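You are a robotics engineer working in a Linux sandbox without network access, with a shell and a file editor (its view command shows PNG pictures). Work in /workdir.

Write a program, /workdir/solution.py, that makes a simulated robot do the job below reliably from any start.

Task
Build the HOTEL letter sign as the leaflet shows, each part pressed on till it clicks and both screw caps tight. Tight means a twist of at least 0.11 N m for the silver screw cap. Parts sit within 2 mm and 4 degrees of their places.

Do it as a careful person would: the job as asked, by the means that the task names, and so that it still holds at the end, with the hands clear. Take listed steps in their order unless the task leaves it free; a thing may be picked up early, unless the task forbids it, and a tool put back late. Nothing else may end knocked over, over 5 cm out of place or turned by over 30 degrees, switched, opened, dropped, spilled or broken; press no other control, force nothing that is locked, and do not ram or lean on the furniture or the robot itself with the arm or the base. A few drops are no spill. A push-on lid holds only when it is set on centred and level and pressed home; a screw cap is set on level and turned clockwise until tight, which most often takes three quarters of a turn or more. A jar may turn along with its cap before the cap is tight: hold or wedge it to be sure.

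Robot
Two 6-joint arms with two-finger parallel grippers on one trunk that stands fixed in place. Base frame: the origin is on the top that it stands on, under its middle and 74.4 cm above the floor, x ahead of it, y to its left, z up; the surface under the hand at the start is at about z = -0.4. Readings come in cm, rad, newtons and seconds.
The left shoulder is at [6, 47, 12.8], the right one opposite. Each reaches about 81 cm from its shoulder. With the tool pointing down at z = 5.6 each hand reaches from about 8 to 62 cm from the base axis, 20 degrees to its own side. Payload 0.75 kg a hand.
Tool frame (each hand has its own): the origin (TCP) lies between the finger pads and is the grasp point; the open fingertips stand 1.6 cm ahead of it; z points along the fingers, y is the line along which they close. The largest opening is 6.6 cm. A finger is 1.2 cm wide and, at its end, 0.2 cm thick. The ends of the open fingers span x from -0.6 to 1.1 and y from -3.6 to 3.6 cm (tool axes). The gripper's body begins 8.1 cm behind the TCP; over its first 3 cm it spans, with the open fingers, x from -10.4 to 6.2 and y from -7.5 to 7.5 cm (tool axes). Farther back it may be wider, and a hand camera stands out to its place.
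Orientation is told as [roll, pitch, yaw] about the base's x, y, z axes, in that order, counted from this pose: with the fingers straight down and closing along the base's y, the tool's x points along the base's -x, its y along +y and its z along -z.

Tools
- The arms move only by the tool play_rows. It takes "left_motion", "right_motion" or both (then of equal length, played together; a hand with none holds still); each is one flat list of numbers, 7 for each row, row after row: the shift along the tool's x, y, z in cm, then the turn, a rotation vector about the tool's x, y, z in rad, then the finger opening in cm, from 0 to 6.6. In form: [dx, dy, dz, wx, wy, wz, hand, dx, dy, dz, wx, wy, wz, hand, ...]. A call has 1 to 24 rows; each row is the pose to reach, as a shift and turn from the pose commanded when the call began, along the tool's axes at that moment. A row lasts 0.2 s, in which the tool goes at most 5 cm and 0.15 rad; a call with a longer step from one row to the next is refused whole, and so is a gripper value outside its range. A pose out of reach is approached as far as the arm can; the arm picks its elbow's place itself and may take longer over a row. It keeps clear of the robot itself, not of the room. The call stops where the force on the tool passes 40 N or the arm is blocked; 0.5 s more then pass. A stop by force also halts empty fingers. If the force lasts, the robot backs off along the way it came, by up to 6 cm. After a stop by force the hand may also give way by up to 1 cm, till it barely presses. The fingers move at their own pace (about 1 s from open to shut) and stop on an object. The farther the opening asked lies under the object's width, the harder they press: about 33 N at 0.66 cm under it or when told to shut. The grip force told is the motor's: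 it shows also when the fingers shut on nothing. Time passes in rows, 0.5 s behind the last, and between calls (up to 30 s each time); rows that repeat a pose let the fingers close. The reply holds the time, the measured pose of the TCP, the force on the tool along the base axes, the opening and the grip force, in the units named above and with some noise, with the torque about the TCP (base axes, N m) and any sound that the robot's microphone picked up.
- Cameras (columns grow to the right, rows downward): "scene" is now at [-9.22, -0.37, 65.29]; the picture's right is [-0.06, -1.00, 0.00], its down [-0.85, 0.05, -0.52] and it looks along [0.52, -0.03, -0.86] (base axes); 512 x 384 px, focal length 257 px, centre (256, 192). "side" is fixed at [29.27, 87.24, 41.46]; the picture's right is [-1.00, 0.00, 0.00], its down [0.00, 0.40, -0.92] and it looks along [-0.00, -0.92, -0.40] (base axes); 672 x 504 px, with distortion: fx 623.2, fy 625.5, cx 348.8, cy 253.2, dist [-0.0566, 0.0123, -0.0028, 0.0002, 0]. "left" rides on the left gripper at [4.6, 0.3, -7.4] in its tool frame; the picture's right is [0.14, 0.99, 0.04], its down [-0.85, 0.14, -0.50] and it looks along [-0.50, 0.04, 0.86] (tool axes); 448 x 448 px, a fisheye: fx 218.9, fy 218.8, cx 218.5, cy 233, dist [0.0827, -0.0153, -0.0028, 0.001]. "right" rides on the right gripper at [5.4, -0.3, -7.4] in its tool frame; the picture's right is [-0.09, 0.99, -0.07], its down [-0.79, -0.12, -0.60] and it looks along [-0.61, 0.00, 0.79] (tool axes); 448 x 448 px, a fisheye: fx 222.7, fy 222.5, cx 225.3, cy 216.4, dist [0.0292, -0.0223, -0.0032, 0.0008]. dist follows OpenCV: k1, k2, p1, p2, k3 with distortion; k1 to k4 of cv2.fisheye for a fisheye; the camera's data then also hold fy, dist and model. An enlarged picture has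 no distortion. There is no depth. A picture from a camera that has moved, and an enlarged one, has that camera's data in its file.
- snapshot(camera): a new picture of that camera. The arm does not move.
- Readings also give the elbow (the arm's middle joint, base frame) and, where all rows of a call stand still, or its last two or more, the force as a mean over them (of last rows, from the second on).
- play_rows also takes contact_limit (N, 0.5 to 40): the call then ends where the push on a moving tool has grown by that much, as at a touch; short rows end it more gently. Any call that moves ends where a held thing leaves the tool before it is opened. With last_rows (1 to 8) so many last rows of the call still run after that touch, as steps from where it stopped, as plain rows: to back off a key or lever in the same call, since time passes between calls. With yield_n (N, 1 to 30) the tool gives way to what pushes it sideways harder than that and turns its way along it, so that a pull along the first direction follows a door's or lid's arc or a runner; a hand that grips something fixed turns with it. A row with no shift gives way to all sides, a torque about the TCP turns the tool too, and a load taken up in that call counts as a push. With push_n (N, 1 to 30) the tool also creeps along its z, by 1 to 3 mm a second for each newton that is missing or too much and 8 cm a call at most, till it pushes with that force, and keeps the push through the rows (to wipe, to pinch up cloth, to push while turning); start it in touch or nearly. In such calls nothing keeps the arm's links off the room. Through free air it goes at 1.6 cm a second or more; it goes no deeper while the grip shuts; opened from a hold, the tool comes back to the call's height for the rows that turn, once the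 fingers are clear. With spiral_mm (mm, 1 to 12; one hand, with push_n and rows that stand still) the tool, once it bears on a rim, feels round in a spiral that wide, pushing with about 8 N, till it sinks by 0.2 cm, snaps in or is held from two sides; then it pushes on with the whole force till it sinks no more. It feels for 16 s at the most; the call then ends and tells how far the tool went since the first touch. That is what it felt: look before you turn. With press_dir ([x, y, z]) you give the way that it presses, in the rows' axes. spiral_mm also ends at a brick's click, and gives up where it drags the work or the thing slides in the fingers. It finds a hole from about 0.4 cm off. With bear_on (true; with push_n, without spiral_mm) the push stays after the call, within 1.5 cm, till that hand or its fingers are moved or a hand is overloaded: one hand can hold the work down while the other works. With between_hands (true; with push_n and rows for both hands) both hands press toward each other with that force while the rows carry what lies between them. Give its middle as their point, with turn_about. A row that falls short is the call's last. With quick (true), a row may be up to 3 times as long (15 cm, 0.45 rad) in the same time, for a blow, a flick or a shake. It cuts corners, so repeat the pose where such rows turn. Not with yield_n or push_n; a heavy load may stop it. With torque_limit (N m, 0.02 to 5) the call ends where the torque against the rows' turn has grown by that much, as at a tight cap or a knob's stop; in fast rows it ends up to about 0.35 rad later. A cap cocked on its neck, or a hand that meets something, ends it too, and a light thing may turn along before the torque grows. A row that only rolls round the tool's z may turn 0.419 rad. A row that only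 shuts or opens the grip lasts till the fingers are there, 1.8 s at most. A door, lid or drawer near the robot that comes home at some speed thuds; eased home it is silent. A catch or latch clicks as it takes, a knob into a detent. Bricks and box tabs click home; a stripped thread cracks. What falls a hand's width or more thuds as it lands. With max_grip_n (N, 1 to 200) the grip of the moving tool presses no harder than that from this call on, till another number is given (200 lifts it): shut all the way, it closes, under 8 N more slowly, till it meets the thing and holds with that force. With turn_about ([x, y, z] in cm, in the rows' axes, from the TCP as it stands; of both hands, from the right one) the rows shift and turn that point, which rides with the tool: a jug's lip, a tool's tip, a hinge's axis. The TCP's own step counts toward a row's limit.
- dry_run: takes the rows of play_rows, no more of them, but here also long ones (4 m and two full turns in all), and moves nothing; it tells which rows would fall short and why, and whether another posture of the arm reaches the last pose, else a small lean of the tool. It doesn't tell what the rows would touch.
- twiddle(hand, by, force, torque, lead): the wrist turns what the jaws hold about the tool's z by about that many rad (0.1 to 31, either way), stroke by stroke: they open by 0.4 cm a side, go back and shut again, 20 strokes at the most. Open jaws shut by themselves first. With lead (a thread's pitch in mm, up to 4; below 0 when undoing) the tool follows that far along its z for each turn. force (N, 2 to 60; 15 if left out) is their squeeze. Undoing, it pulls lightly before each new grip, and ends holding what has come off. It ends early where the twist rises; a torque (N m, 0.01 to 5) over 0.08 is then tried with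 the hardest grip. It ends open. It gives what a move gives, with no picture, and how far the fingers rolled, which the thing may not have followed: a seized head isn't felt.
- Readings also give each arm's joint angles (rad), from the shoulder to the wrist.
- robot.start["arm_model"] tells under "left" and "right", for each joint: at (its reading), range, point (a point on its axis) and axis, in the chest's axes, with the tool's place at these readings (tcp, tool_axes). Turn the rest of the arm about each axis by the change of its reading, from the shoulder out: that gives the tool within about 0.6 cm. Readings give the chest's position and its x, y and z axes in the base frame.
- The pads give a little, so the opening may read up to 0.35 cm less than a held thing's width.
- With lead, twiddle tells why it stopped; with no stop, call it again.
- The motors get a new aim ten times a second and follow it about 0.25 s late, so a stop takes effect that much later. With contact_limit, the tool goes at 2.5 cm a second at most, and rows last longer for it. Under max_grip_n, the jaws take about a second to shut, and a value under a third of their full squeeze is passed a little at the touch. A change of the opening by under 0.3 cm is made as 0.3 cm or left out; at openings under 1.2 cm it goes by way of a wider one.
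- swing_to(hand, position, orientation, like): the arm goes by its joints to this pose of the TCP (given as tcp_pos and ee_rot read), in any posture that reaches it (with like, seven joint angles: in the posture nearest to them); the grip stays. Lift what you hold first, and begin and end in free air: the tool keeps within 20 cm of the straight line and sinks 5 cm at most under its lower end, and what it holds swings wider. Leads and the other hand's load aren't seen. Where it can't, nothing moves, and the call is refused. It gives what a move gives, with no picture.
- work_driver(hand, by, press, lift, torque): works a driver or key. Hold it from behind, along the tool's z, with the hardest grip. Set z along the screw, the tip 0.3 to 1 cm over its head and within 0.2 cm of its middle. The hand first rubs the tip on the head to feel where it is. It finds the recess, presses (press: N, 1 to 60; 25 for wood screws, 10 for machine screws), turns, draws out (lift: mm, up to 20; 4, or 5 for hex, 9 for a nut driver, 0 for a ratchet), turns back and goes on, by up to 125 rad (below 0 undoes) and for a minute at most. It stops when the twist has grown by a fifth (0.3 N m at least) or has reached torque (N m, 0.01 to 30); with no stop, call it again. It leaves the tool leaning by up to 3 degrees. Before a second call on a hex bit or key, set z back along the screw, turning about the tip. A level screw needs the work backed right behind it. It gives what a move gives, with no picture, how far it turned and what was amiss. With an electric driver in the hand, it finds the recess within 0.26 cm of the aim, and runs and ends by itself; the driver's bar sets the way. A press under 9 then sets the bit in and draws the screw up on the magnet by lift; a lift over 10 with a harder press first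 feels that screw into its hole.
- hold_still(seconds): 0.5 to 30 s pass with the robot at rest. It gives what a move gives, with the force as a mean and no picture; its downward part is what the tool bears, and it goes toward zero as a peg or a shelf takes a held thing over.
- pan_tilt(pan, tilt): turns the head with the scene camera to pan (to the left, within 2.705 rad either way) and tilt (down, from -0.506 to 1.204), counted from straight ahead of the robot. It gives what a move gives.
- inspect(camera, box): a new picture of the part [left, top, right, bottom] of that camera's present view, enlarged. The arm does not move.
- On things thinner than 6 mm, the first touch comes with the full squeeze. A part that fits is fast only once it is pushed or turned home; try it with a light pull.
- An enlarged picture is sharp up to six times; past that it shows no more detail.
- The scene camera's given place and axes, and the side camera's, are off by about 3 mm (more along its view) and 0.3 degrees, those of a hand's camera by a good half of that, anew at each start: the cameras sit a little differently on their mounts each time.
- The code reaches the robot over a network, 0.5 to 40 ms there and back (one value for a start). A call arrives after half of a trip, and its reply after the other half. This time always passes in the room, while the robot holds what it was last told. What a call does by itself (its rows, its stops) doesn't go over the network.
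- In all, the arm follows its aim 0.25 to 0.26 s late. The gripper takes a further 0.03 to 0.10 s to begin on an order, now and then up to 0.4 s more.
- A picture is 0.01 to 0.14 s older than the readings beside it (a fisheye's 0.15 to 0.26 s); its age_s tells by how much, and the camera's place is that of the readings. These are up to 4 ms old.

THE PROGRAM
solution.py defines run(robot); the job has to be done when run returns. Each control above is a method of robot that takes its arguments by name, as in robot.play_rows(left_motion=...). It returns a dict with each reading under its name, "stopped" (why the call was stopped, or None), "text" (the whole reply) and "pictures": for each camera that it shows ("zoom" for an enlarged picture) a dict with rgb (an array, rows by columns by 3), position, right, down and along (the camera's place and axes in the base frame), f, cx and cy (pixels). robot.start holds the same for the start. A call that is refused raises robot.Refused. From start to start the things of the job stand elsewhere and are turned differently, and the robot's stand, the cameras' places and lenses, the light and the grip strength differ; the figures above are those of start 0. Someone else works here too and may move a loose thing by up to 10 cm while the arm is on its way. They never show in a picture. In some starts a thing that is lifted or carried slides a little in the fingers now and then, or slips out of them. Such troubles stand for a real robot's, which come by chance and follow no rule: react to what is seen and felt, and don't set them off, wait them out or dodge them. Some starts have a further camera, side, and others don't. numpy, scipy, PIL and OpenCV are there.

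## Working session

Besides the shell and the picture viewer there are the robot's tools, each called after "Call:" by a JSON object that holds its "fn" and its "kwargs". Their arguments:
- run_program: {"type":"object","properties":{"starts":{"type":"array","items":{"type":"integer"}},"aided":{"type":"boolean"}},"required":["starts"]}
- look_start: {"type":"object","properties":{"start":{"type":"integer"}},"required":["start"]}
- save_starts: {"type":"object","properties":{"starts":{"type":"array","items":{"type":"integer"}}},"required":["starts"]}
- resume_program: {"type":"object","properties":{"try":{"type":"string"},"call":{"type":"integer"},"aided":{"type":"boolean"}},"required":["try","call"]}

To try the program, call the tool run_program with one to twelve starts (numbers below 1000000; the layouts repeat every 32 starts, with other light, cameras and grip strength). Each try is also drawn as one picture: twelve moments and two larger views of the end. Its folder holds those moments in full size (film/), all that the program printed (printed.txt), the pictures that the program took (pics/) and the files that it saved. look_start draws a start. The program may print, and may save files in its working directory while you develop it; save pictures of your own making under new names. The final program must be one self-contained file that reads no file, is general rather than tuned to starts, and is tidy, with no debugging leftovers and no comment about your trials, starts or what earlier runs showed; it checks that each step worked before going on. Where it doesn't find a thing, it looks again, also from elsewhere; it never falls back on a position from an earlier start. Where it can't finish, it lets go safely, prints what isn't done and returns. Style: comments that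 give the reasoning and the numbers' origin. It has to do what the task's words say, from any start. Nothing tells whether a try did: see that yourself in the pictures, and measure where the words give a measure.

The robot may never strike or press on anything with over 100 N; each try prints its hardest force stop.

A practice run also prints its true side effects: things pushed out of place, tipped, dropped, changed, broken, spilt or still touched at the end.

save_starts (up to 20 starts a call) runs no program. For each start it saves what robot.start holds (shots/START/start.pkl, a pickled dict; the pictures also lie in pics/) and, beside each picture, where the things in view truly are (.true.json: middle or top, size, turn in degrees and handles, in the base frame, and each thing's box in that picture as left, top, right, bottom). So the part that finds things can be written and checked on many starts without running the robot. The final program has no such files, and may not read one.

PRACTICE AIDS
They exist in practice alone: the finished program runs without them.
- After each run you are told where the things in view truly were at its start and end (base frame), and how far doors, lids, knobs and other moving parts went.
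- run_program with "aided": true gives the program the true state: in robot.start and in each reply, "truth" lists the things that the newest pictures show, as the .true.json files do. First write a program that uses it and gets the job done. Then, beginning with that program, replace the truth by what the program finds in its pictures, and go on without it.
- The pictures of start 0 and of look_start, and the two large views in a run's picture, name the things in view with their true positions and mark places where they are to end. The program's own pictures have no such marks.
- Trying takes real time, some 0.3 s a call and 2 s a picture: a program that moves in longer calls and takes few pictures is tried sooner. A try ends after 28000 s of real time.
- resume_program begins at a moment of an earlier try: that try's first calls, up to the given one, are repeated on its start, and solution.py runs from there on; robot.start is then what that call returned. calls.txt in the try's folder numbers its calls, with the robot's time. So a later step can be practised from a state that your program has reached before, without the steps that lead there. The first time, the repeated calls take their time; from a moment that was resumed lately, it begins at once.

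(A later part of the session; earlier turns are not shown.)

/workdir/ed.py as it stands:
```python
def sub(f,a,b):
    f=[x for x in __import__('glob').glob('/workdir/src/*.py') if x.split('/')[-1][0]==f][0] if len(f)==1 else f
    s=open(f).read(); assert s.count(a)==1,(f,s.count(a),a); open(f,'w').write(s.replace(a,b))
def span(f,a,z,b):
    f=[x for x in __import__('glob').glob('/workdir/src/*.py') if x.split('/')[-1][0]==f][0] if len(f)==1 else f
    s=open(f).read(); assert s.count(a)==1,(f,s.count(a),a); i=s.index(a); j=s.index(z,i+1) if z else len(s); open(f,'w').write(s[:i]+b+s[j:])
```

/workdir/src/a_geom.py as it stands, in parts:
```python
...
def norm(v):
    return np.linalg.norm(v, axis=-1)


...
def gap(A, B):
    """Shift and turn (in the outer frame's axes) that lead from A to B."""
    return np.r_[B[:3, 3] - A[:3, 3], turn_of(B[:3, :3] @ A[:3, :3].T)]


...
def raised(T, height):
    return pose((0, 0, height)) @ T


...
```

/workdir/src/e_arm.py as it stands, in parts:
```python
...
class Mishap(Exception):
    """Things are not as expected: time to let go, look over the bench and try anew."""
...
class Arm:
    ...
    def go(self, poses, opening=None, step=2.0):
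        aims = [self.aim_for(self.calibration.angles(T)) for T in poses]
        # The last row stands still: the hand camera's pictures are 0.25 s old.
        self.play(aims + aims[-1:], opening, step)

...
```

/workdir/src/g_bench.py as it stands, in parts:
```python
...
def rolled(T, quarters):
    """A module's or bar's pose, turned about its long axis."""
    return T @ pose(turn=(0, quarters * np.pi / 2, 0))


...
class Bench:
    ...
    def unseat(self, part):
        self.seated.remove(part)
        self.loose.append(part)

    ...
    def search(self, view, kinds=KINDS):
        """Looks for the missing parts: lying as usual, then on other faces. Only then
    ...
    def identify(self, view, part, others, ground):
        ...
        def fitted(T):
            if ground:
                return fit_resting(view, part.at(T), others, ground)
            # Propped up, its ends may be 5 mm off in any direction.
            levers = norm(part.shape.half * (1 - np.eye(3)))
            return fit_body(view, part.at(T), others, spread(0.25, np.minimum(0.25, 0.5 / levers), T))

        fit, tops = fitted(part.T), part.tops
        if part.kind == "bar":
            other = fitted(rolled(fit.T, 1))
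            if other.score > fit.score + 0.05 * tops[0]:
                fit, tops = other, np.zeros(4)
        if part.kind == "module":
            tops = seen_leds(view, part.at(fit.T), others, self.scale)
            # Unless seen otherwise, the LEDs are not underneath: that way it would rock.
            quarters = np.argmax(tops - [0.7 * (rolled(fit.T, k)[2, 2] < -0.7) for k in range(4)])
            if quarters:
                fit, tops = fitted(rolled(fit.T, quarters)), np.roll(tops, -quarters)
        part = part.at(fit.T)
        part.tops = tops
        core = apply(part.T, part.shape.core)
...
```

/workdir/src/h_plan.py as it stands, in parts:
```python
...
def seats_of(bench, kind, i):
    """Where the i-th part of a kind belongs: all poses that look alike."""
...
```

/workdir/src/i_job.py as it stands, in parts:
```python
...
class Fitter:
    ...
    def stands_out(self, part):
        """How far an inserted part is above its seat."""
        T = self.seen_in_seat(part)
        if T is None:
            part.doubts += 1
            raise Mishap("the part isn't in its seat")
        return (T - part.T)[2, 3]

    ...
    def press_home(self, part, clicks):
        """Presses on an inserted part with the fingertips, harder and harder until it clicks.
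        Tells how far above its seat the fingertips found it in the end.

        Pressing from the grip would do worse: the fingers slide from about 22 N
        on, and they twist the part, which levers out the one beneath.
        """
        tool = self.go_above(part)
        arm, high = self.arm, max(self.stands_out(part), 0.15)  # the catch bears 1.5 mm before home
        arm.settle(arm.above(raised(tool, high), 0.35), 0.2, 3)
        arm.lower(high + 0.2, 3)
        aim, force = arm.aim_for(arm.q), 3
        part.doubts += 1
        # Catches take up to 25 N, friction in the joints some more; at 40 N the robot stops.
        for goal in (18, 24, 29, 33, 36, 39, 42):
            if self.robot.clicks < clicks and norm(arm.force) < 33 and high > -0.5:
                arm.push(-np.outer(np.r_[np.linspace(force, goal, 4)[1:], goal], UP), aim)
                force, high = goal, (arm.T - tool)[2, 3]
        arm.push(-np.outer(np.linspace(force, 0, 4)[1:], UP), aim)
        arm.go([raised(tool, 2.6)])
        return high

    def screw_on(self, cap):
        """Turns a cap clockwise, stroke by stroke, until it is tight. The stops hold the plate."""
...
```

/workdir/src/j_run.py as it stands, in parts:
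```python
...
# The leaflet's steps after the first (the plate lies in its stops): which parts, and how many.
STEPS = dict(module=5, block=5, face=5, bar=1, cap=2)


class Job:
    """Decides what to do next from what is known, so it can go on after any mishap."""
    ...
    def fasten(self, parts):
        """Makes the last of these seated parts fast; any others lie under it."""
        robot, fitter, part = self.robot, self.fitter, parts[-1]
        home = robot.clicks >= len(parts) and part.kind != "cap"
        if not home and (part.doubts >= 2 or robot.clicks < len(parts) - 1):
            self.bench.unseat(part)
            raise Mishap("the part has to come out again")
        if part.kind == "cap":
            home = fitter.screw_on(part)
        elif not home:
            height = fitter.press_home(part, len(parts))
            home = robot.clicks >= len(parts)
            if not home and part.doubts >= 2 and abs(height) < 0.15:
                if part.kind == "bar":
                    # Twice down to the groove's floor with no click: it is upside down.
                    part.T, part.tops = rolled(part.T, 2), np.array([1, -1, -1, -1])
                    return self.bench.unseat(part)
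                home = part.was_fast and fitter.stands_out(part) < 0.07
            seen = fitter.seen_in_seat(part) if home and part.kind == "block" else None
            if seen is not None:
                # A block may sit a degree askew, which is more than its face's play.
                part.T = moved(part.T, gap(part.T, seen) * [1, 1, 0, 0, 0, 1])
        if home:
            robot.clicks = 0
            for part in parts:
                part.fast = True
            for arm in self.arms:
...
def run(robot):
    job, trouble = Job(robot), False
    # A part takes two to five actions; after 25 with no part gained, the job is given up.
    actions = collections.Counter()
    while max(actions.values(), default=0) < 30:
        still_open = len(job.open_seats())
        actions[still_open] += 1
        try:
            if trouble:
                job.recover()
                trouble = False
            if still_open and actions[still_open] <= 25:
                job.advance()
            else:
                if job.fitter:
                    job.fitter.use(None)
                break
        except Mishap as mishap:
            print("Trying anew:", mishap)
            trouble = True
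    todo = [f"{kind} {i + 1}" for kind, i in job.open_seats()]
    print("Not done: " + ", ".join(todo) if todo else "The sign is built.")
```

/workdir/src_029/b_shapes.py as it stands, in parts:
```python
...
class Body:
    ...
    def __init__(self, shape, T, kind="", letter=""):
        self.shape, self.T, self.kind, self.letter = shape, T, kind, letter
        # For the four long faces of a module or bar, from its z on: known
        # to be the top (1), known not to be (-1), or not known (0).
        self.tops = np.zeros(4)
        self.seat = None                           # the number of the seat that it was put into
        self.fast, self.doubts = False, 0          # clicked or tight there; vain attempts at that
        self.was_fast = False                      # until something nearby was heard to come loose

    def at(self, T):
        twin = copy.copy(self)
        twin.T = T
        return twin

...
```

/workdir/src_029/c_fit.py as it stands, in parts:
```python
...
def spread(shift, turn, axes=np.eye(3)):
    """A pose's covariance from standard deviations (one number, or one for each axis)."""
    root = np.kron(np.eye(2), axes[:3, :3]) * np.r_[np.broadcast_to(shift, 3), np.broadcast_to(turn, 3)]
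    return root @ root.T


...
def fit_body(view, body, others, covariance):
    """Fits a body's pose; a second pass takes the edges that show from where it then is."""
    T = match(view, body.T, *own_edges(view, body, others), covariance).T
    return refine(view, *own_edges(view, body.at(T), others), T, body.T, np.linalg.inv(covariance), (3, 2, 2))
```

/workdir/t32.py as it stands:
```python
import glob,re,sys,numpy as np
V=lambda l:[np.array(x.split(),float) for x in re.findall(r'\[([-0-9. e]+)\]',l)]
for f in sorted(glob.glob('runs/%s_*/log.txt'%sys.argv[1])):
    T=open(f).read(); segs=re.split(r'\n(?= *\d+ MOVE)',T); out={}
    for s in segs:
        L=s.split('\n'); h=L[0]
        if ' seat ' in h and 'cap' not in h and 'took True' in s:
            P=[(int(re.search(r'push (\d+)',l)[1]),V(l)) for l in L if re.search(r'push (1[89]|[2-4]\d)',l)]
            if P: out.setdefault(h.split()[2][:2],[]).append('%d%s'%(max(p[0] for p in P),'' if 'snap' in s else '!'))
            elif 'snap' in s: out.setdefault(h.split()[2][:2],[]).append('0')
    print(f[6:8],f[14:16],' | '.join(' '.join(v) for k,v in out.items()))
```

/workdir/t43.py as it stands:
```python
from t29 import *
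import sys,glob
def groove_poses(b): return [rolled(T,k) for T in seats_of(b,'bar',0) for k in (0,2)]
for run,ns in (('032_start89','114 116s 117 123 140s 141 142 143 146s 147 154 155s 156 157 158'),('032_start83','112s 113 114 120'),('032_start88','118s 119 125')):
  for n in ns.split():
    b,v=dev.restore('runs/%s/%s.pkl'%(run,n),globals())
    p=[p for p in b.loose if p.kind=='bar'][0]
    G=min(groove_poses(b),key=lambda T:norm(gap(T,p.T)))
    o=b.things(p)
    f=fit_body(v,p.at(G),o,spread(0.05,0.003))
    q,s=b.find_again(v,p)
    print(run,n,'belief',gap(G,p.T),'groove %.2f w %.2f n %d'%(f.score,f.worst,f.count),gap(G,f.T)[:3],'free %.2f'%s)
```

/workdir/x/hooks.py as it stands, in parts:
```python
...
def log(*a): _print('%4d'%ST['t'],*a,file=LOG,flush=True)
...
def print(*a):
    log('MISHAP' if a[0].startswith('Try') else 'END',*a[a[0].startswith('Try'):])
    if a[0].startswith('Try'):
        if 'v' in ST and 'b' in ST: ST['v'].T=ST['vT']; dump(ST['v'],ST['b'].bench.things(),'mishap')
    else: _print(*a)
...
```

View /workdir/v/a.png

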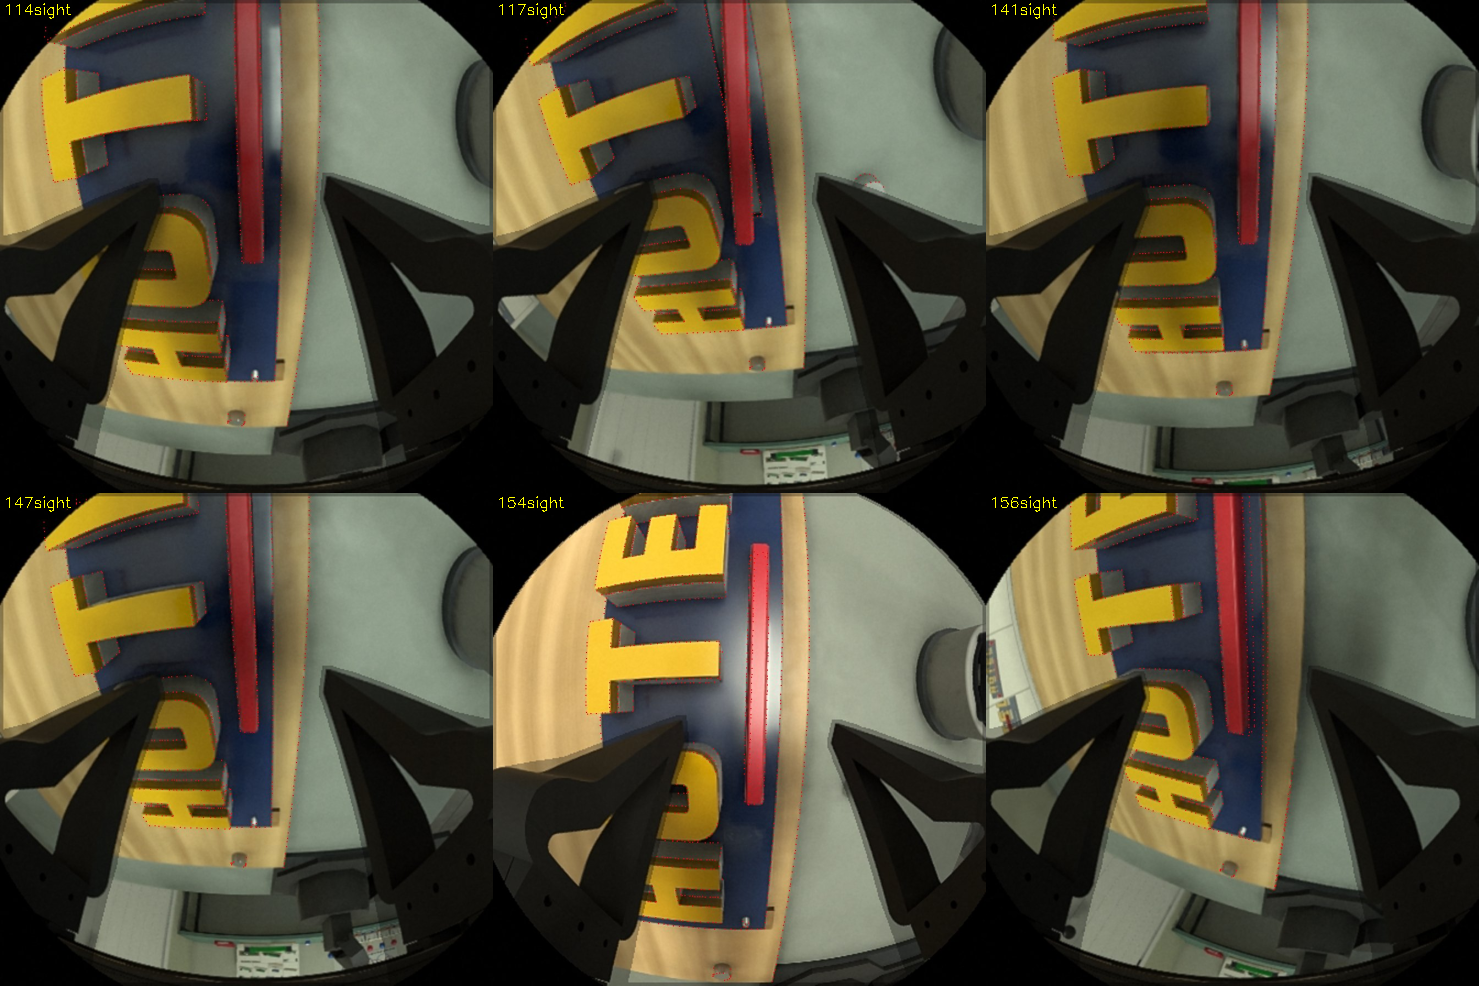

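```bash
cd /workdir && cat > t44.py <<'E'
import glob,re
for f in sorted(glob.glob('runs/0[23]*/log.txt')):
    L=[l for l in open(f)]
    ev=[];on=False
    for l in L:
        if 'MOVE' in l: on='MOVE bar' in l
        if not on: continue
        if 'took True' in l: ev.append('take'+re.search(r'w (\S+)',l).group(1)[:3])
        elif 'took False' in l: ev.append('.')
        elif 'HANDED' in l: ev.append('HAND')
        elif 'MISHAP' in l: ev.append('!'+('drop' if 'left the tool' in l else 'force' if 'force' in l else l.split('MISHAP')[1].strip()[-14:].replace(' ','_')))
        elif 'HEARD snap' in l: ev.append('SNAP')
        elif 'push 18' in l: ev.append('p')
    if any(e in('HAND','.') or e[0]=='!' for e in ev): print(f[5:-8],' '.join(ev))
E
python3 t44.py; python3 t32.py 032 | tail -20
```

```text
020_start33 take1.5 HAND take1.0 p p take1.0 take1.0 take1.0 take1.0 take1.0 take1.0 take1.0 take1.0 take1.0 take1.0 take1.0 take1.0 take1.0 take1.0 take1.0 take1.0 take1.0 take1.0 take1.0 take1.0 take1.0 take1.0 take1.0 take1.0 take1.0 take1.0 take1.0 take1.0 take1.0 take1.0 take1.0 take1.0 take1.0 take1.0 take1.0 take1.0 take1.0 take1.0 take1.0 take1.0 take1.0 take1.0 take1.0 take1.0 take1.0 take1.0 take1.0 take1.0 take1.0 take1.0 take1.0 take1.0 take1.0 take1.0 take1.0 take1.0 take1.0 take1.0 take1.0 take1.0 take1.0 take1.0 take1.0 take1.0 take1.0 take1.0 take1.0 take1.0 take1.0 take1.0 take1.0 take1.0 take1.0 take1.0 take1.0 take1.0 take1.0 take1.0 take1.0 take1.0 take1.0 take1.0 take1.0 take1.0 take1.0 take1.0 take1.0 take1.0 take1.0 take1.0 take1.0 take1.0 take1.0 take1.0 take1.0 take1.0 take1.0 take1.0 take1.0 take1.0 take1.0 take1.0 take1.0 take1.0 take1.0 take1.0 take1.0 take1.0 take1.0 . . take1.0 take1.0 take1.0 take1.0 take1.0 take1.0 take1.0 take1.0 . !t_get_the_part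 take1.0 p p take1.0 take1.0 take1.0 take1.0 take1.0 take1.0 take1.0 take1.0 take1.0 . take1.0 take1.0 take1.0 take1.0 take1.0 take1.0 take1.0 take1.0 take1.0 take1.0 take1.0 take1.0
020_start35 !t_where_it_was take1.5 HAND p p !force !come_out_again take1.0 SNAP
021_start33 take1.5 HAND take1.0 p p take1.0 HAND take1.5 take1.5 HAND SNAP p
021_start36 take1.4 HAND SNAP p
021_start56 take1.4 take1.4 take1.4 take1.4 take1.4 take1.4 take1.4 take1.4 take1.4 . . .
022_start41 take1.0 !'t_in_its_seat SNAP p
022_start56 take1.4 HAND p !force p take1.0 HAND take1.4 HAND SNAP p
024_start44 !t_get_the_part take1.0 !'t_in_its_seat p SNAP
024_start45 . . take1.0 SNAP p
024_start47 take1.0 !drop . take1.5 HAND p SNAP
024_start52 take1.5 HAND p p . . . take1.0 HAND !round_the_part take1.0 HAND take1.5 HAND SNAP p
025_start44 take1.0 !'t_in_its_seat SNAP p
025_start51 . . take1.5 HAND SNAP p
025_start57 take1.5 HAND SNAP p
025_start62 . . take1.5 HAND p SNAP
025_start63 take1.4 HAND SNAP p
026_start59 take1.0 !drop take1.0 p SNAP p
026_start65 take1.5 HAND take1.0 p p take1.0 HAND take1.5 HAND p SNAP
026_start68 take1.4 HAND p SNAP
029_start67 take1.5 HAND p SNAP
029_start87 !t_where_it_was take1.0 . take1.0 take1.0 take1.0 take1.0 take1.0 !t_where_it_was take1.0 take1.0 take1.0 take1.0 take1.0 take1.0 take1.0 take1.0 take1.0 . . take1.0 take1.0 take1.0 take1.0 take1.0
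032_start83 take1.5 HAND p p !force !come_out_again . take1.0 p p take1.0 HAND take1.5 take1.5 HAND p SNAP
032_start84 take1.5 HAND p p take1.0 HAND take1.5 HAND SNAP p
032_start88 take1.4 HAND p p !force !come_out_again take1.0 p p take1.0 HAND take1.4 HAND p SNAP
032_start89 . . take1.5 HAND p !force p take1.0 HAND !drop take1.0 p p take1.0 HAND !drop take1.5 HAND p p !force !come_out_again . . !t_get_the_part take1.0 p p . !_grasp_the_bar . . .
032_start94 take1.5 HAND p SNAP
32 10 0 18 24 18 18 | 18 24 24 18 24 | 24 24 24 24 24 | 18
32 82 18 24 18 24 18 | 24 24 24 18 24 | 18 0 24 18 24 | 18
32 83 24 18 0 24 0 | 18 24 24 24 18 | 18 18 24 18 18 | 29!
32 84 24 18 24 24 18 | 18 24 18 18 24 | 18 18 18 24 24
32 86 24 24 24 24 24 | 24 24 24 18 24 | 24 24 24 24 24 | 18
32 88 24 24 18 18 18 | 24 24 24 18 24 | 24 18 18 24 24 | 33!
32 89 18 18 18 24 18 | 24 24 18 24 18 | 18 18 24 18 18 | 29! 33!
32 90 24 18 24 18 18 | 24 18 24 24 24 | 24 18 24 24 24 | 18
32 91 18 18 18 0 36 | 18 24 24 24 24 | 24 18 24 24 24 | 24
32 92 24 18 24 18 0 | 24 18 18 24 18 | 24 18 24 24 18 | 18
32 93 24 18 18 24 18 | 24 24 18 18 18 | 18 18 24 18 24 | 0
32 94 0 18 18 24 24 | 18 24 24 24 24 | 24 24 24 24 18
```

```bash
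cd /workdir && cp -r src src_032 && python3 - <<'E'
from ed import *
sub('g','''            other = fitted(rolled(fit.T, 1))
            if other.score > fit.score + 0.05 * tops[0]:
                fit, tops = other, np.zeros(4)
''','''            # In its groove it scores over 0.75, though a pose on the groove may look as good.
            groove = min((rolled(T, quarters) for T in seats_of(self, "bar", 0) for quarters in (0, 2)),
                         key=lambda T: norm(gap(T, part.T)))
            sunk = fit_body(view, part.at(groove), others, spread(0.05, 0.003))
            other = fitted(rolled(fit.T, 1))
            if sunk.score > 0.72 and norm((groove - part.T)[:3, 3]) < 2:
                fit = sunk
            elif other.score > fit.score + 0.05 * tops[0]:
                fit, tops = other, np.zeros(4)
''')
sub('b','''        self.was_fast = False  ''','''        self.bottomed = False                      # the last press found it all the way down
        self.was_fast = False  ''')
sub('i','''            part.doubts += 1
            raise Mishap("the part isn't in its seat")''','''            part.doubts, part.bottomed = part.doubts + 1, False
            raise Mishap("the part isn't in its seat")''')
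sub('i','''harder and harder until it clicks.
        Tells how far above its seat the fingertips found it in the end.
''','''harder and harder until it clicks.
''')
sub('i','''                force, high = goal, (arm.T - tool)[2, 3]
''','''                force, high = goal, (arm.T - tool)[2, 3]
                part.bottomed = abs(high) < 0.15
''')
sub('i','''        arm.go([raised(tool, 2.6)])
        return high
''','''        arm.go([raised(tool, 2.6)])
''')
span('j','''        if not home and (part.doubts >= 2 or''','''            seen = fitter.seen_in_seat''','''        if not home and (part.doubts >= 2 or robot.clicks < len(parts) - 1):
            self.bench.unseat(part)
            if part.kind != "bar" or not part.bottomed:
                raise Mishap("the part has to come out again")
            # Down on the groove's floor with no click: it is upside down.
            part.T, part.tops = rolled(part.T, 2), np.array([1, -1, -1, -1])
        elif part.kind == "cap":
            home = fitter.screw_on(part)
        elif not home:
            fitter.press_home(part, len(parts))
            home = robot.clicks >= len(parts)
            if not home and part.doubts >= 2 and part.bottomed and part.was_fast:
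                home = fitter.stands_out(part) < 0.07
''')
sub('j','''    # A part takes two to five actions; after 25 with no part gained, the job is given up.
    actions = collections.Counter()
    while max(actions.values(), default=0) < 30:''','''    actions = collections.Counter()
    while max(actions.values(), default=0) < PATIENCE + 5:''')
sub('j','actions[still_open] <= 25','actions[still_open] <= PATIENCE')
sub('j','''STEPS = dict(module=5, block=5, face=5, bar=1, cap=2)
''','''STEPS = dict(module=5, block=5, face=5, bar=1, cap=2)
# A part takes two to five actions, an upside-down bar ten. After so many in vain, the job is given up.
PATIENCE = 50
''')
E
cat ed.py; sed -n '/def fasten/,/def advance/p' src/j_run.py; python3 t43.py
```

```text
def sub(f,a,b):
    f=[x for x in __import__('glob').glob('/workdir/src/*.py') if x.split('/')[-1][0]==f][0] if len(f)==1 else f
    s=open(f).read(); assert s.count(a)==1,(f,s.count(a),a); open(f,'w').write(s.replace(a,b))
def span(f,a,z,b):
    f=[x for x in __import__('glob').glob('/workdir/src/*.py') if x.split('/')[-1][0]==f][0] if len(f)==1 else f
    s=open(f).read(); assert s.count(a)==1,(f,s.count(a),a); i=s.index(a); j=s.index(z,i+1) if z else len(s); open(f,'w').write(s[:i]+b+s[j:])
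    def fasten(self, parts):
        """Makes the last of these seated parts fast; any others lie under it."""
        robot, fitter, part = self.robot, self.fitter, parts[-1]
        home = robot.clicks >= len(parts) and part.kind != "cap"
        if not home and (part.doubts >= 2 or robot.clicks < len(parts) - 1):
            self.bench.unseat(part)
            if part.kind != "bar" or not part.bottomed:
                raise Mishap("the part has to come out again")
            # Down on the groove's floor with no click: it is upside down.
            part.T, part.tops = rolled(part.T, 2), np.array([1, -1, -1, -1])
        elif part.kind == "cap":
            home = fitter.screw_on(part)
        elif not home:
            fitter.press_home(part, len(parts))
            home = robot.clicks >= len(parts)
            if not home and part.doubts >= 2 and part.bottomed and part.was_fast:
                home = fitter.stands_out(part) < 0.07
            seen = fitter.seen_in_seat(part) if home and part.kind == "block" else None
            if seen is not None:
                # A block may sit a degree askew, which is more than its face's play.
                part.T = moved(part.T, gap(part.T, seen) * [1, 1, 0, 0, 0, 1])
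        if home:
            robot.clicks = 0
            for part in parts:
                part.fast = True
            for arm in self.arms:
                arm.shunned.clear()
            if not self.open_seats():
                self.survey()

    def advance(self):
032_start89 114 belief [-0.  0.  0.  0.  0.  0.] groove 0.93 w 0.93 n 135 [-0.03 -0.04 -0.02] free 0.93
032_start89 116s belief [-0.24  1.25  0.46 -0.    0.   -0.12] groove 0.35 w 0.32 n 68 [-0.01  0.03 -0.01] free 0.93
032_start89 117 belief [-0.24  1.25  0.46 -0.    0.   -0.12] groove 0.52 w 0.24 n 73 [-0.09 -0.   -0.01] free 0.93
032_start89 123 belief [0. 0. 0. 0. 0. 0.] groove 0.91 w 0.91 n 136 [-0.02 -0.04 -0.03] free 0.91
032_start89 140s belief [ 0.05  0.01 -0.19  0.06  0.09  0.03] groove 0.91 w 0.65 n 180 [ 0.04  0.05 -0.01] free 0.91
032_start89 141 belief [ 0.05  0.01 -0.19  0.06  0.09  0.03] groove 0.96 w 0.94 n 78 [-0.  0. -0.] free 0.96
032_start89 142 belief [ 0.08 -0.29  0.47 -0.    0.    0.01] groove 0.93 w 0.92 n 135 [-0.01 -0.03  0.02] free 0.93
032_start89 143 belief [ 0.04 -0.82  0.61  0.04  0.02 -0.  ] groove 0.87 w 0.86 n 128 [-0.06 -0.02 -0.01] free 0.87
032_start89 146s belief [-0.14 -0.04  0.47  0.   -0.    0.  ] groove 0.93 w 0.85 n 183 [ 0.03  0.05 -0.01] free 0.93
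032_start89 147 belief [-0.14 -0.04  0.47  0.   -0.    0.  ] groove 0.81 w 0.81 n 119 [-0.06 -0.03  0.02] free 0.81
032_start89 154 belief [0. 0. 0. 0. 0. 0.] groove 0.79 w 0.78 n 197 [-0.05 -0.01 -0.06] free 0.79
032_start89 155s belief [-0.54  0.03  0.98 -0.11 -0.49 -0.02] groove 0.92 w 0.85 n 182 [ 0.01  0.   -0.02] free 0.92
032_start89 156 belief [-0.54  0.03  0.98 -0.11 -0.49 -0.02] groove 0.98 w 0.87 n 149 [-0.01 -0.05 -0.07] free 0.98
032_start89 157 belief [-0.28 -0.13  0.22  0.04 -1.57  0.  ] groove 0.76 w 0.65 n 122 [-0.05 -0.04 -0.01] free 0.76
032_start89 158 belief [ 0.19 -0.08  0.26  0.04 -0.58 -0.01] groove 0.98 w 0.97 n 142 [-0.   -0.05 -0.07] free 0.98
032_start83 112s belief [-0.01  0.01 -0.08  0.03  0.1   0.02] groove 0.94 w 0.75 n 186 [ 0.03  0.03 -0.02] free 0.94
032_start83 113 belief [-0.01  0.01 -0.08  0.03  0.1   0.02] groove 0.93 w 0.90 n 117 [ 0.    0.05 -0.03] free 0.81
032_start83 114 belief [ 0.03  0.52  0.46  0.    0.   -0.01] groove 0.97 w 0.95 n 141 [-0.   -0.04 -0.02] free 0.97
032_start83 120 belief [0. 0. 0. 0. 0. 0.] groove 0.96 w 0.95 n 153 [-0.06 -0.03 -0.01] free 0.96
032_start88 118s belief [ 0.02 -0.01 -0.11  0.01  0.08  0.01] groove 0.97 w 0.90 n 192 [ 0.02 -0.   -0.02] free 0.97
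032_start88 119 belief [ 0.02 -0.01 -0.11  0.01  0.08  0.01] groove 0.87 w 0.86 n 191 [-0.01 -0.03  0.01] free 0.87
032_start88 125 belief [0. 0. 0. 0. 0. 0.] groove 0.92 w 0.92 n 148 [-0.02 -0.02  0.01] free 0.92
```

```bash
cd /workdir && cat src/a_geom.py src/d_chain.py; cat build.py
```

```text
import collections
import copy
import functools
import itertools

import cv2
import numpy as np
from scipy.optimize import linear_sum_assignment

UP = np.array([0.0, 0.0, 1.0])


# --------------------------------------------------------------------------
# Poses (4 x 4 matrices; cm and rad throughout)
# --------------------------------------------------------------------------

def norm(v):
    return np.linalg.norm(v, axis=-1)


def unit(v):
    v = np.asarray(v, float)
    return v / np.maximum(norm(v), 1e-9)[..., None]


def ramp(value, zero, one):
    return np.clip((value - zero) / (one - zero), 0, 1)


def pose(shift=(0, 0, 0), turn=(0, 0, 0)):
    """The pose with that origin and that rotation vector (or matrix)."""
    T = np.eye(4)
    turn = np.asarray(turn, float)
    T[:3, :3] = turn if turn.ndim == 2 else cv2.Rodrigues(turn)[0]
    T[:3, 3] = shift
    return T


def flat(x, y, z, yaw):
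    return pose((x, y, z), (0, 0, yaw))


def inv(T):
    return pose(-T[:3, :3].T @ T[:3, 3], T[:3, :3].T)


def apply(T, points):
    if T.ndim == 2:
        return np.asarray(points, float) @ T[:3, :3].T + T[:3, 3]
    return points @ T[:, :3, :3].transpose(0, 2, 1) + T[:, None, :3, 3]


def turn_of(R):
    return cv2.Rodrigues(np.ascontiguousarray(R[:3, :3]))[0].ravel()


def yaw_of(T):
    return np.arctan2(T[1, 0], T[0, 0])


def tilt_of(T):
    return np.arccos(np.clip(T[2, 2], -1, 1))


def gap(A, B):
    """Shift and turn (in the outer frame's axes) that lead from A to B."""
    return np.r_[B[:3, 3] - A[:3, 3], turn_of(B[:3, :3] @ A[:3, :3].T)]


def moved(T, step):
    """The inverse of gap: moved(A, gap(A, B)) is B."""
    return pose(T[:3, 3] + step[:3], pose(turn=step[3:])[:3, :3] @ T[:3, :3])


def raised(T, height):
    return pose((0, 0, height)) @ T


def levelled(T):
    """T turned so that its axis nearest to the vertical is vertical."""
    k = np.argmax(abs(T[2, :3]))
    axis = np.cross(T[:3, k] * np.sign(T[2, k]), UP)
    return moved(T, np.r_[0, 0, 0, unit(axis) * np.arcsin(norm(axis))])


# --------------------------------------------------------------------------
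# Pictures
# --------------------------------------------------------------------------

def edge_field(rgb, blur, least_contrast):
    """Edge directions as doubled-angle vectors, which cancel out in clutter."""
    smooth = cv2.GaussianBlur(rgb, (0, 0), 0.8)
    gx, gy = (cv2.Sobel(smooth, cv2.CV_32F, k, 1 - k, scale=0.125) for k in (1, 0))
    xx, yy, xy = (gx * gx).sum(2), (gy * gy).sum(2), (gx * gy).sum(2)
    floor = (least_contrast * (smooth.mean(2) + 30)) ** 2
    field = np.dstack([yy - xx, -2 * xy]) / (xx + yy + floor)[..., None]
    return cv2.GaussianBlur(field, (0, 0), blur)


class View:
    """A picture with its lens and its camera's pose T."""

    def __init__(self, picture):
        self.rgb = np.asarray(picture["rgb"], np.float32)
        axes = np.array([picture[k] for k in ("right", "down", "along")], float).T
        self.T = pose(picture["position"], turn_of(axes))
        self.f = np.array([picture["f"], picture.get("fy", picture["f"])])
        # The cameras count from a pixel's corner, OpenCV from its middle.
        self.centre = np.array([picture["cx"], picture["cy"]]) - 0.5
        self.fisheye = picture["dist"] if picture.get("model") == "fisheye" else None
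        self.usable = np.ones(self.rgb.shape[:2], np.uint8)

    def _bent(self, angle):
        k, a = self.fisheye, angle * angle
        return angle * (1 + a * (k[0] + a * (k[1] + a * (k[2] + a * k[3]))))

    def project(self, points):
        c = (points - self.T[:3, 3]) @ self.T[:3, :3]
        if self.fisheye is None:
            return c[..., :2] / np.maximum(c[..., 2:], 0.01) * self.f + self.centre
        r = np.maximum(norm(c[..., :2]), 1e-9)
        angle = np.minimum(np.arctan2(r, c[..., 2]), 1.6)
        return c[..., :2] * (self._bent(angle) / r)[..., None] * self.f + self.centre

    def rising(self, T):
        """The step along the line of sight that lifts a pose by 1 cm."""
        return (T - self.T)[:3, 3] / (T - self.T)[2, 3]

    def on_level(self, pixels, z):
        """Where the rays of a pinhole picture meet the height z."""
        p = (np.asarray(pixels, float) - self.centre) / self.f
        rays = np.concatenate([p, np.ones_like(p[..., :1])], -1) @ self.T[:3, :3].T
        return self.T[:3, 3] + rays * ((z - self.T[2, 3]) / rays[..., 2])[..., None]

    def sample(self, pixels, image=None):
        """Colours (or the values of another image) at pixel positions."""
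        image = self.rgb if image is None else image
        spots = np.asarray(pixels, np.float32).reshape(-1, 2)
        # cv2.remap takes no side longer than 32767.
        grid = np.resize(spots, (len(spots) // 512 + 1, 512, 2))
        values = cv2.remap(image, grid, None, cv2.INTER_LINEAR)
        values = values.reshape((-1,) + image.shape[2:])[:len(spots)]
        return values.reshape(np.shape(pixels)[:-1] + image.shape[2:])

    def shows(self, pixels):
        return self.sample(pixels, self.usable) > 0

    def field(self):
        return edge_field(self.rgb, 1.5, 0.05) * self.usable[..., None]


# --------------------------------------------------------------------------
# The arms
# --------------------------------------------------------------------------

DOWN = np.diag([-1.0, 1.0, -1.0])                  # the tool's axes at roll = pitch = yaw = 0


def spun(axis, angle):
    c, s = np.cos(angle), np.sin(angle)
    if axis == "x":
        return np.array([[1, 0, 0], [0, c, -s], [0, s, c]])
    if axis == "y":
        return np.array([[c, 0, s], [0, 1, 0], [-s, 0, c]])
    return np.array([[c, -s, 0], [s, c, 0], [0, 0, 1]])


class Chain:
    """One arm's kinematics: waist, shoulder, elbow, forearm roll, wrist bend, wrist roll.

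    With all angles at zero the arm points straight up, and the joints turn
    about z, y, y, z, y, z. Lengths and ranges come from the robot's model.
    """

    def __init__(self, model, chest):
        points = np.array(model["point"]) + chest
        tool = pose(np.array(model["tcp"]) + chest, turn_of(np.array(model["tool_axes"]).T))
        self.shoulder = points[1]
        self.links = norm(np.diff([points[1], points[3], points[5], tool[:3, 3]], axis=0))
        real = [0, 1, 3, 4, 5, 6]                  # the model's third joint is a dummy
        q = self.angles(tool)
        signs = np.sign((self.frames(q)[1] * np.array(model["axis"])[real]).sum(1))
        room = np.array(model["range"])[real] - np.array(model["at"])[real, None]
        self.limits = np.sort(q[:, None] + signs[:, None] * room)

    def frames(self, q):
        """The tool's pose, and each joint's axis and place."""
        R, p, axes, places = np.eye(3), self.shoulder, [], []
        lengths = (0, self.links[0], self.links[1], 0, self.links[2], 0)
        for axis, angle, length in zip("zyyzyz", q, lengths):
            R = R @ spun(axis, angle)
            axes.append(R[:, "xyz".index(axis)])
            places.append(p)
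            p = p + length * R[:, 2]
        return pose(p, R), np.array(axes), np.array(places)

    def tool(self, q):
        return self.frames(q)[0]

    def jacobian(self, q, point=None):
        T, axes, places = self.frames(q)
        return np.c_[np.cross(axes, (T[:3, 3] if point is None else point) - places), axes].T

    def leverage(self, q):
        """The lever (cm) that the hand's weight, some 12 cm behind the TCP, has on each joint."""
        T, axes, places = self.frames(q)
        arms = T[:3, 3] - 12 * T[:3, 2] - places
        return axes[:, 1] * arms[:, 0] - axes[:, 0] * arms[:, 1]

    def angles(self, T, least_bend=0.0):
        """The joint angles for a tool pose, or for each of many."""
        upper, fore, hand = self.links
        x, y, z = (T[..., :3, 3] - hand * T[..., :3, 2] - self.shoulder).T
        waist = np.arctan2(y, x)
        elbow = np.arccos(np.clip((x * x + y * y + z * z - upper ** 2 - fore ** 2)
                                  / (2 * upper * fore), -1, np.cos(least_bend)))
        shoulder = (np.arctan2(np.hypot(x, y), z)
                    - np.arctan2(fore * np.sin(elbow), upper + fore * np.cos(elbow)))
        # The rows of the tool's rotation, taken into the forearm's axes.
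        a, b, c = (T[..., k, :3].T for k in range(3))
        a, b = a * np.cos(waist) + b * np.sin(waist), b * np.cos(waist) - a * np.sin(waist)
        pitch = shoulder + elbow
        a, c = a * np.cos(pitch) - c * np.sin(pitch), c * np.cos(pitch) + a * np.sin(pitch)
        return np.array([waist, shoulder, elbow, np.arctan2(b[2], a[2]),
                         np.arccos(np.clip(c[2], -1, 1)), np.arctan2(c[1], -c[0])]).T

    def strain(self, poses):
        """0 for easy poses, up to 1 for a stretched arm or wrist, for an arm near the head's
        pole (on the base's axis) and for a hand near its own foot; infinite beyond that."""
        q, foot = self.angles(poses), self.shoulder[:2]
        way = poses[:, :2, 3] - self.links[2] * poses[:, :2, 2] - foot
        from_pole = norm(foot + unit(way) * np.clip(-unit(way) @ foot, 0, norm(way))[:, None])
        # By dry_run, the fingers' roots keep 14 cm from the foot's axis, 18 cm with the hand turned.
        from_foot = norm(poses[:, :2, 3] - 5.5 * poses[:, :2, 2] - foot) - 4 * ramp(abs(q[:, 5]), 0, 0.7)
        spare = np.minimum(q - self.limits[:, 0], self.limits[:, 1] - q)
        shares = np.array([ramp(q[:, 2], 0.8, 0.45) ** 2, ramp(q[:, 4], 0.7, 0.35),
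                           ramp(from_pole, 14, 7), ramp(from_foot, 17, 15)])
        possible = (spare > (0.2, 0.08, 0.2, 1.0, 0.12, 0.3)).all(1) & (shares < 1).all(0)
        return np.where(possible, shares.sum(0) + 0.04 * abs(q[:, 5]), np.inf)


def read_pose(reply, hand):
    roll, pitch, yaw = reply[hand + "_ee_rot"]
    return pose(reply[hand + "_tcp_pos"],
                spun("z", yaw) @ spun("y", pitch) @ spun("x", roll) @ DOWN)


def roll_pitch_yaw(T):
    R = T[:3, :3] @ DOWN
    return [np.arctan2(R[2, 1], R[2, 2]), -np.arcsin(R[2, 0]), np.arctan2(R[1, 0], R[0, 0])]


class Calibration:
    """Learns from the hand camera where the tool truly is (a Kalman filter).

    The readings are off by several degrees, but in an orderly way: each joint
    has an offset and bends with its load. The rest of the state ties the base
    to the scene camera's picture of the bench, which is shifted, tilted and
    (as the kit's size is only estimated) scaled about that camera.
    """

    PARTS = dict(offset=[0.035] * 6, bend=[0.02] * 6, shift=[0.6] * 3, tilt=[0.003] * 3,
                 scale=[0.012], tool=[0.1] * 3 + [0.004] * 3, local=[0.08] * 3 + [0.004] * 3)

    def __init__(self, chain, mount, eye):
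        self.chain, self.mount, self.eye = chain, mount, eye
        self.deviations = np.concatenate(list(self.PARTS.values()))
        self.state, self.covariance = 0 * self.deviations, np.diag(self.deviations ** 2)
        self.last_q = np.zeros(6)

    def poses(self, q, state=None):
        """The true poses of the tool and of its camera."""
        offset, bend, shift, tilt, scale, tool, local = np.split(
            self.state if state is None else state, (6, 12, 15, 18, 19, 25))
        T = self.chain.tool(q + offset + bend * self.chain.leverage(q) / 40)
        p = T[:3, 3]
        shift = shift + np.cross(tilt, p - self.chain.shoulder) + scale * (p - self.eye)
        T = moved(T, np.r_[shift, tilt] + local) @ pose(tool[:3], tool[3:])
        return T, T @ pose(self.mount[:3, 3] * (1 + scale), self.mount[:3, :3])

    def angles(self, T):
        """The readings at which the tool is truly at T, or as near as the arm gets."""
        read = T
        for _ in range(5):
            q = self.chain.angles(read, 0.2)
            read = self.chain.tool(q) @ inv(self.poses(q)[0]) @ T
        return np.clip(self.chain.angles(read, 0.2), *(self.chain.limits + (0.04, -0.04)).T)

    def _rates(self, q):
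        camera = self.poses(q)[1]
        return np.array([gap(camera, self.poses(q, self.state + step)[1]) / 1e-3
                         for step in 1e-3 * np.eye(len(self.state))]).T

    def expect(self, q):
        """The camera's pose and its covariance. What was learnt locally fades with distance."""
        keep = np.ones(len(self.state))
        keep[-6:] = 0.9 * np.exp(-norm(q - self.last_q) / 0.5)
        self.state, self.last_q = self.state * keep, q
        self.covariance = (self.covariance * np.outer(keep, keep)
                           + np.diag((1 - keep ** 2) * self.deviations ** 2))
        H = self._rates(q)
        return self.poses(q)[1], H @ self.covariance @ H.T

    def learn(self, q, camera, information):
        H, P = self._rates(q), self.covariance
        S = H @ P @ H.T
        for _ in range(3):
            self.state = self.state + P @ H.T @ np.linalg.solve(S, gap(self.poses(q)[1], camera))
        self.covariance = P - P @ H.T @ np.linalg.solve(np.eye(6) + information @ S, information) @ H @ P
#!/usr/bin/env python3
"""build.py [letters] [extra.py]: concatenates src/*.py (and a dev extra) into solution.py"""
import sys,glob,os
a=sys.argv[1:]; letters=[x for x in a if not x.endswith('.py')]
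fs=[f for f in sorted(glob.glob('/workdir/src/*.py')) if not letters or os.path.basename(f)[0] in letters[0]]+[x for x in a if x.endswith('.py')]
s=''.join(open(f).read() for f in fs); compile(s,'solution.py','exec'); open('/workdir/solution.py','w').write(s); print(len(s.splitlines()),'lines')
```

```bash
cd /workdir && cat src/f_survey.py
```

```text
# --------------------------------------------------------------------------
# Finding things with the scene camera
# --------------------------------------------------------------------------

TABLE_Z = -0.4                                     # roughly, as the task gives it
MAT_Z = 0.8                                        # the wooden mat's thickness
BENCH = np.array([(68, 60, 3), (68, -56, 3), (4, 36, 0), (4, -36, 0), (30, 66, 0), (30, -60, 0)])
SIDES = [pose(turn=np.pi / 2 * np.array(quarters)) for quarters in  # the six ways to lie
         ((0, 0, 0), (0, 1, 0), (1, 0, 0), (0, -1, 0), (-1, 0, 0), (2, 0, 0))]


def panorama(robot):
    """Enlarged pictures of the whole bench, joined to one of about 15 px/cm."""
    whole = View(robot.snapshot(camera="scene")["pictures"]["scene"])
    size = np.array(whole.rgb.shape[1::-1])
    tile = size / min(6, 1150 / whole.f[0])
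    corners = np.clip(whole.project(BENCH), 0, size)
    low, high = corners.min(0), corners.max(0)
    lefts, tops = (np.linspace(low[k], high[k] - tile[k], int(np.ceil((high - low)[k] / tile[k])))
                   for k in (0, 1))
    return joined([robot.inspect(camera="scene", box=[x, y, x + tile[0], y + tile[1]])
                   ["pictures"]["zoom"] for y in tops for x in lefts])


def joined(tiles):
    """The tiles share their camera and differ only in where its axis meets them."""
    centres = np.array([(tile["cx"], tile["cy"]) for tile in tiles])
    shifts = centres.max(0) - centres
    size = np.int32(shifts.max(0) + np.shape(tiles[0]["rgb"])[1::-1])
    total = 0
    for tile, shift in zip(tiles, shifts):
        rgb = np.asarray(tile["rgb"], np.float32)
        total = total + cv2.warpAffine(np.dstack([rgb, np.ones_like(rgb[..., 0])]),
                                       np.c_[np.eye(2), shift], size)
    view = View(dict(tiles[0], cx=centres[:, 0].max(), cy=centres[:, 1].max(),
                     rgb=total[..., :3] / np.maximum(total[..., 3:], 1e-6)))
    view.usable = cv2.erode(np.uint8(total[..., 3] > 0.5), np.ones((5, 5)), borderValue=0)
    return view


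def find_plate(view):
    """The plate's pose and the kit's scale, or None. Also levels the view by the plate."""
    r, g, b = cv2.split(cv2.GaussianBlur(view.rgb, (0, 0), 1))
    blue = np.uint8((b > 1.25 * r) & (b > 1.15 * g))
    outlines = cv2.findContours(blue, cv2.RETR_EXTERNAL, cv2.CHAIN_APPROX_NONE)[0]
    if not outlines:
        return None
    top = TABLE_Z + MAT_Z + SIZE["plate_z"]
    rim = view.on_level(max(outlines, key=cv2.contourArea)[:, 0], top)
    (x, y), (a, b), angle = cv2.minAreaRect(np.float32(rim[:, :2]))
    # One picture can't tell a small plate from a far one, so a plate of medium
    # size is fitted at the distance where it looks right, and then slid along
    # the line of sight, and scaled, until it lies on the mat.
    eye = view.T[:3, 3]
    middle = eye + ((x, y, top) - eye) * (2 * SIZE["plate_x"] + 0.3) / max(a, b)
    yaw = np.radians(angle if a > b else angle + 90)
    shape, fits = plate_shape().done(), []
    for turn in (0, np.pi):
        plate = Body(shape, flat(*middle, yaw + turn))
        plate.T = fit_body(view, plate, [], spread((0.3, 0.3, 0.8), 0.005, view.T)).T
        fits.append(fit_body(view, plate, [], spread(0.3, 0.01)))
    fit = max(fits, key=lambda f: f.score)
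    if fit.score < 0.7:
        return None
    view.T = levelled(fit.T) @ inv(fit.T) @ view.T
    eye = view.T[:3, 3]
    scale = (top - eye[2]) / (fit.T[2, 3] - eye[2])
    return flat(*(eye + scale * (fit.T[:3, 3] - eye)), yaw_of(fit.T)), scale


def surroundings(plate, scale):
    """Boxes round the table, the wall behind it, the leaflet, the head's pole and the arms' feet."""
    def solid(T, *sides):
        return Body(Shape(1).box(*sides).done(), T, "room")
    table = raised(plate, -(SIZE["plate_z"] + SIZE["mat_z"]) * scale)
    leaflet = plate @ pose((0, SIZE["leaflet_y"] * scale, -1.3), (-SIZE["leaflet_lean"], 0, 0))
    x = SIZE["leaflet_x"] * scale
    things = [solid(table, -120, 120, -60, 80, -5, 0), solid(table, -120, 120, 45, 80, 0, 38),
              solid(leaflet, -x, x, 0, 8, -5, 31),
              solid(pose(), -6, 5.5, -5.5, 5.5, -2, 3), solid(pose(), -12, 2.5, -3, 3, 0, 20)]
    # A foot is a thin octagon, 20 cm across, with a turret of 14 cm on it. The
    # shoulder above that always turns its narrow side to the hand.
    for side, (x, y) in itertools.product((-47, 47), ((10.2, 4.6), (7.4, 7.4), (4.6, 10.2))):
        things += [solid(pose((6, side, 0)), *np.multiply((-x, x, -y, y), share), -2, top)
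                   for share, top in ((1, 0.4), (0.68, 8), (0.35, 18))]
    return things


def tints(rgb, grey):
    """How much (0 to 1) colours look like each kind of part, given the table's grey.

    In logarithms, green over blue is 0.2 to 0.4 on the mat and above 0.65 on a
    face; red over green is above 0.8 on the bar; red over blue is about 0.5 on
    the mat, -0.5 on the plate, and near 0 on what is white, grey or silver.
    """
    r, g, b = np.moveaxis(np.log((rgb + 10) / (grey + 10)), -1, 0)
    red, plain = ramp(r - g, 0.45, 0.7), ramp(np.maximum(abs(r - b - 0.03), abs(r - g)), 0.38, 0.2)
    yellow = ramp(g - b, 0.42, 0.6) * (1 - red)
    wood = (r > b) * (1 - red - yellow)            # which a cap mirrors
    return dict(bar=red, face=yellow, block=plain, module=np.maximum(plain, 0.5 * yellow),
                cap=np.maximum(plain, 0.6 * wood))


def resting_turns(kind, letter, usual):
    """Orientations to try: on the faces a part is laid out on, or on the others."""
    # Of the letters, only an L has another outline when it lies upside down.
    first, then, step = dict(module=((0, 1, 3), (2,), 10), bar=((0,), (1,), 2), cap=((0,), (1,), 180 if usual else 12)
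                             ).get(kind, ((0,), range(1, 5 + (letter == "L")), 6))
    yaws = np.radians(np.arange(0, 360 if letter in ("T", "E", "L") else 180, step))
    return [flat(0, 0, 0, yaw) @ SIDES[i] for i in (first if usual else then) for yaw in yaws]


class Survey:
    """Searches a panorama for parts: first coarsely in a view from straight above."""

    DENSITY, TILE, MARGIN = 5, 70, 56              # px/cm; px; px, for half a bar

    def __init__(self, view, mat, level, grey):
        self.view, self.mat, self.level = view, mat, level
        eye = view.T[:3, 3]
        # 70 x 140 cm of the table, and the margin.
        size = np.array([10, 5]) * self.TILE + 2 * self.MARGIN
        cx, cy = size / 2 + self.DENSITY * (np.array([4, 36]) - eye[1::-1])
        self.above = View(dict(rgb=np.zeros((1, 1, 3)), position=eye, right=(0, -1, 0),
                               down=(-1, 0, 0), along=-UP, cx=cx, cy=cy,
                               f=self.DENSITY * (eye[2] - level)))
        self.floor = self.above.on_level(np.stack(np.meshgrid(*map(np.arange, size)), -1), level)
        pixels = view.project(self.floor)
        rgb = view.sample(pixels, cv2.GaussianBlur(view.rgb, (0, 0), 1.0))
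        self.free = view.shows(pixels)
        self.field = edge_field(rgb, 0.5, 0.025)
        self.tints = tints(rgb, grey)

    def covers(self, points):
        """The parts are laid out on or by the mat. Under 8 px/cm, a module can't be told from clutter."""
        return (self.mat.distance(points) < 17) & (norm(points - self.view.T[:3, 3]) < self.view.f[0] / 8)

    def rule_out(self, bodies, supports=()):
        """Blanks what the bodies hide, their edges, and those of what a part may lie on."""
        edges = self.above.project(visible_edges(self.view, [*bodies, *supports], spacing=1)[0])
        for pixel in np.int32(edges.round()):
            cv2.circle(self.field, pixel, 2, 0, -1)
        points = self.floor[self.free] + 0.1 * UP
        self.free[self.free] = ~np.concatenate([hidden(self.view.T[:3, 3], part, bodies)
                                                for part in np.array_split(points, 20)])

    def clutter(self):
        """Where things lie that are too large for parts: over 3 cm wide and 90 cm2."""
        odd = (self.tints["block"] < 0.8) | (cv2.blur(norm(self.field), (11, 11)) > 0.3)
        odd &= self.free & (self.mat.distance(self.floor) > 1)
        odd = cv2.morphologyEx(np.uint8(odd), cv2.MORPH_OPEN, np.ones((3 * self.DENSITY,) * 2))
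        labels = cv2.connectedComponents(odd)[1]
        odd &= (np.bincount(labels.ravel()) > 90 * self.DENSITY ** 2)[labels]
        return cv2.dilate(odd, np.ones((7, 7)))

    def guesses(self, part, usual):
        """Poses at which the part's outline and colour fit, best first."""
        free = self.free & self.covers(self.floor)
        tint = np.where(free, self.tints[part.kind], 0.3).astype(np.float32)
        field = self.field * free[..., None]
        n, found = self.TILE, []
        yellow = cv2.dilate(np.float32(self.tints["face"] * free), np.ones((3, 3)))
        maps = np.stack([field[..., 0], field[..., 1], tint, yellow])
        windows = np.lib.stride_tricks.sliding_window_view(maps, (n, n), (1, 2))
        busy = (tint > 0.7) & (norm(field) > 0.15)
        turns = resting_turns(part.kind, part.letter, usual)
        for top, left in itertools.product(*(range(self.MARGIN, side - self.MARGIN, n)
                                             for side in tint.shape)):
            if busy[top - 10:top + n + 10, left - 10:left + n + 10].sum() < 10:
                continue
            middle = np.array([left, top]) + n // 2
            poses, scores = [], []
            for turn in turns:
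                height = self.level - apply(turn, part.shape.points)[:, 2].min()
                poses.append(pose(self.above.on_level(middle, height)) @ turn)
                layers, spots, weights = self._template(part.at(poses[-1]))
                spots = spots - n // 2
                scores.append(np.tensordot(weights, windows[layers, spots[:, 1], spots[:, 0]], 1))
            which, best = np.argmax(scores, 0), np.max(scores, 0)
            for row, column in np.argwhere(best == cv2.dilate(best, np.ones((9, 9)))):
                found.append((best[row, column], (left + column, top + row), poses[which[row, column]]))
        found.sort(key=lambda guess: -guess[0])
        kept = []
        for _, pixel, T in found[:120]:
            T = pose(self.above.on_level(pixel, T[2, 3]), T[:3, :3])
            if self.covers(T[:3, 3]) and all(norm(gap(T, other)) > 0.8 for other in kept):
                kept.append(T)
        return kept

    def _template(self, body):
        """Which of the maps to read where, and with what weight: edges, the body's
        colour, and LEDs, which are all that sets a module off from the grey table."""
        shape, R, points = body.shape, body.T[:3, :3], body.points()
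        front = np.einsum("nfi,ni->nf", shape.normals @ R.T, self.above.T[:3, 3] - points) > 0
        keep = np.flatnonzero((front[:, 0] != front[:, 1]) | front.all(1) & (shape.kinds == OUTER))
        keep = keep[np.linspace(0, len(keep) - 1, 60).astype(int)]
        pixels, along = in_picture(self.above, points[keep], unit(shape.tangents[keep] @ R.T))
        inside = self.above.project(apply(body.T, shape.core[:16]))
        leds = self.above.project(points[shape.kinds == PRINTED][::4])
        counts = [60, 60, len(inside), len(leds)]
        return (np.repeat(range(4), counts), np.int32(np.vstack([pixels, pixels, inside, leds]).round()),
                np.float32(np.r_[doubled(along).T.ravel() / 60, np.repeat([1 / len(inside), 0.08], counts[2:])]))
```

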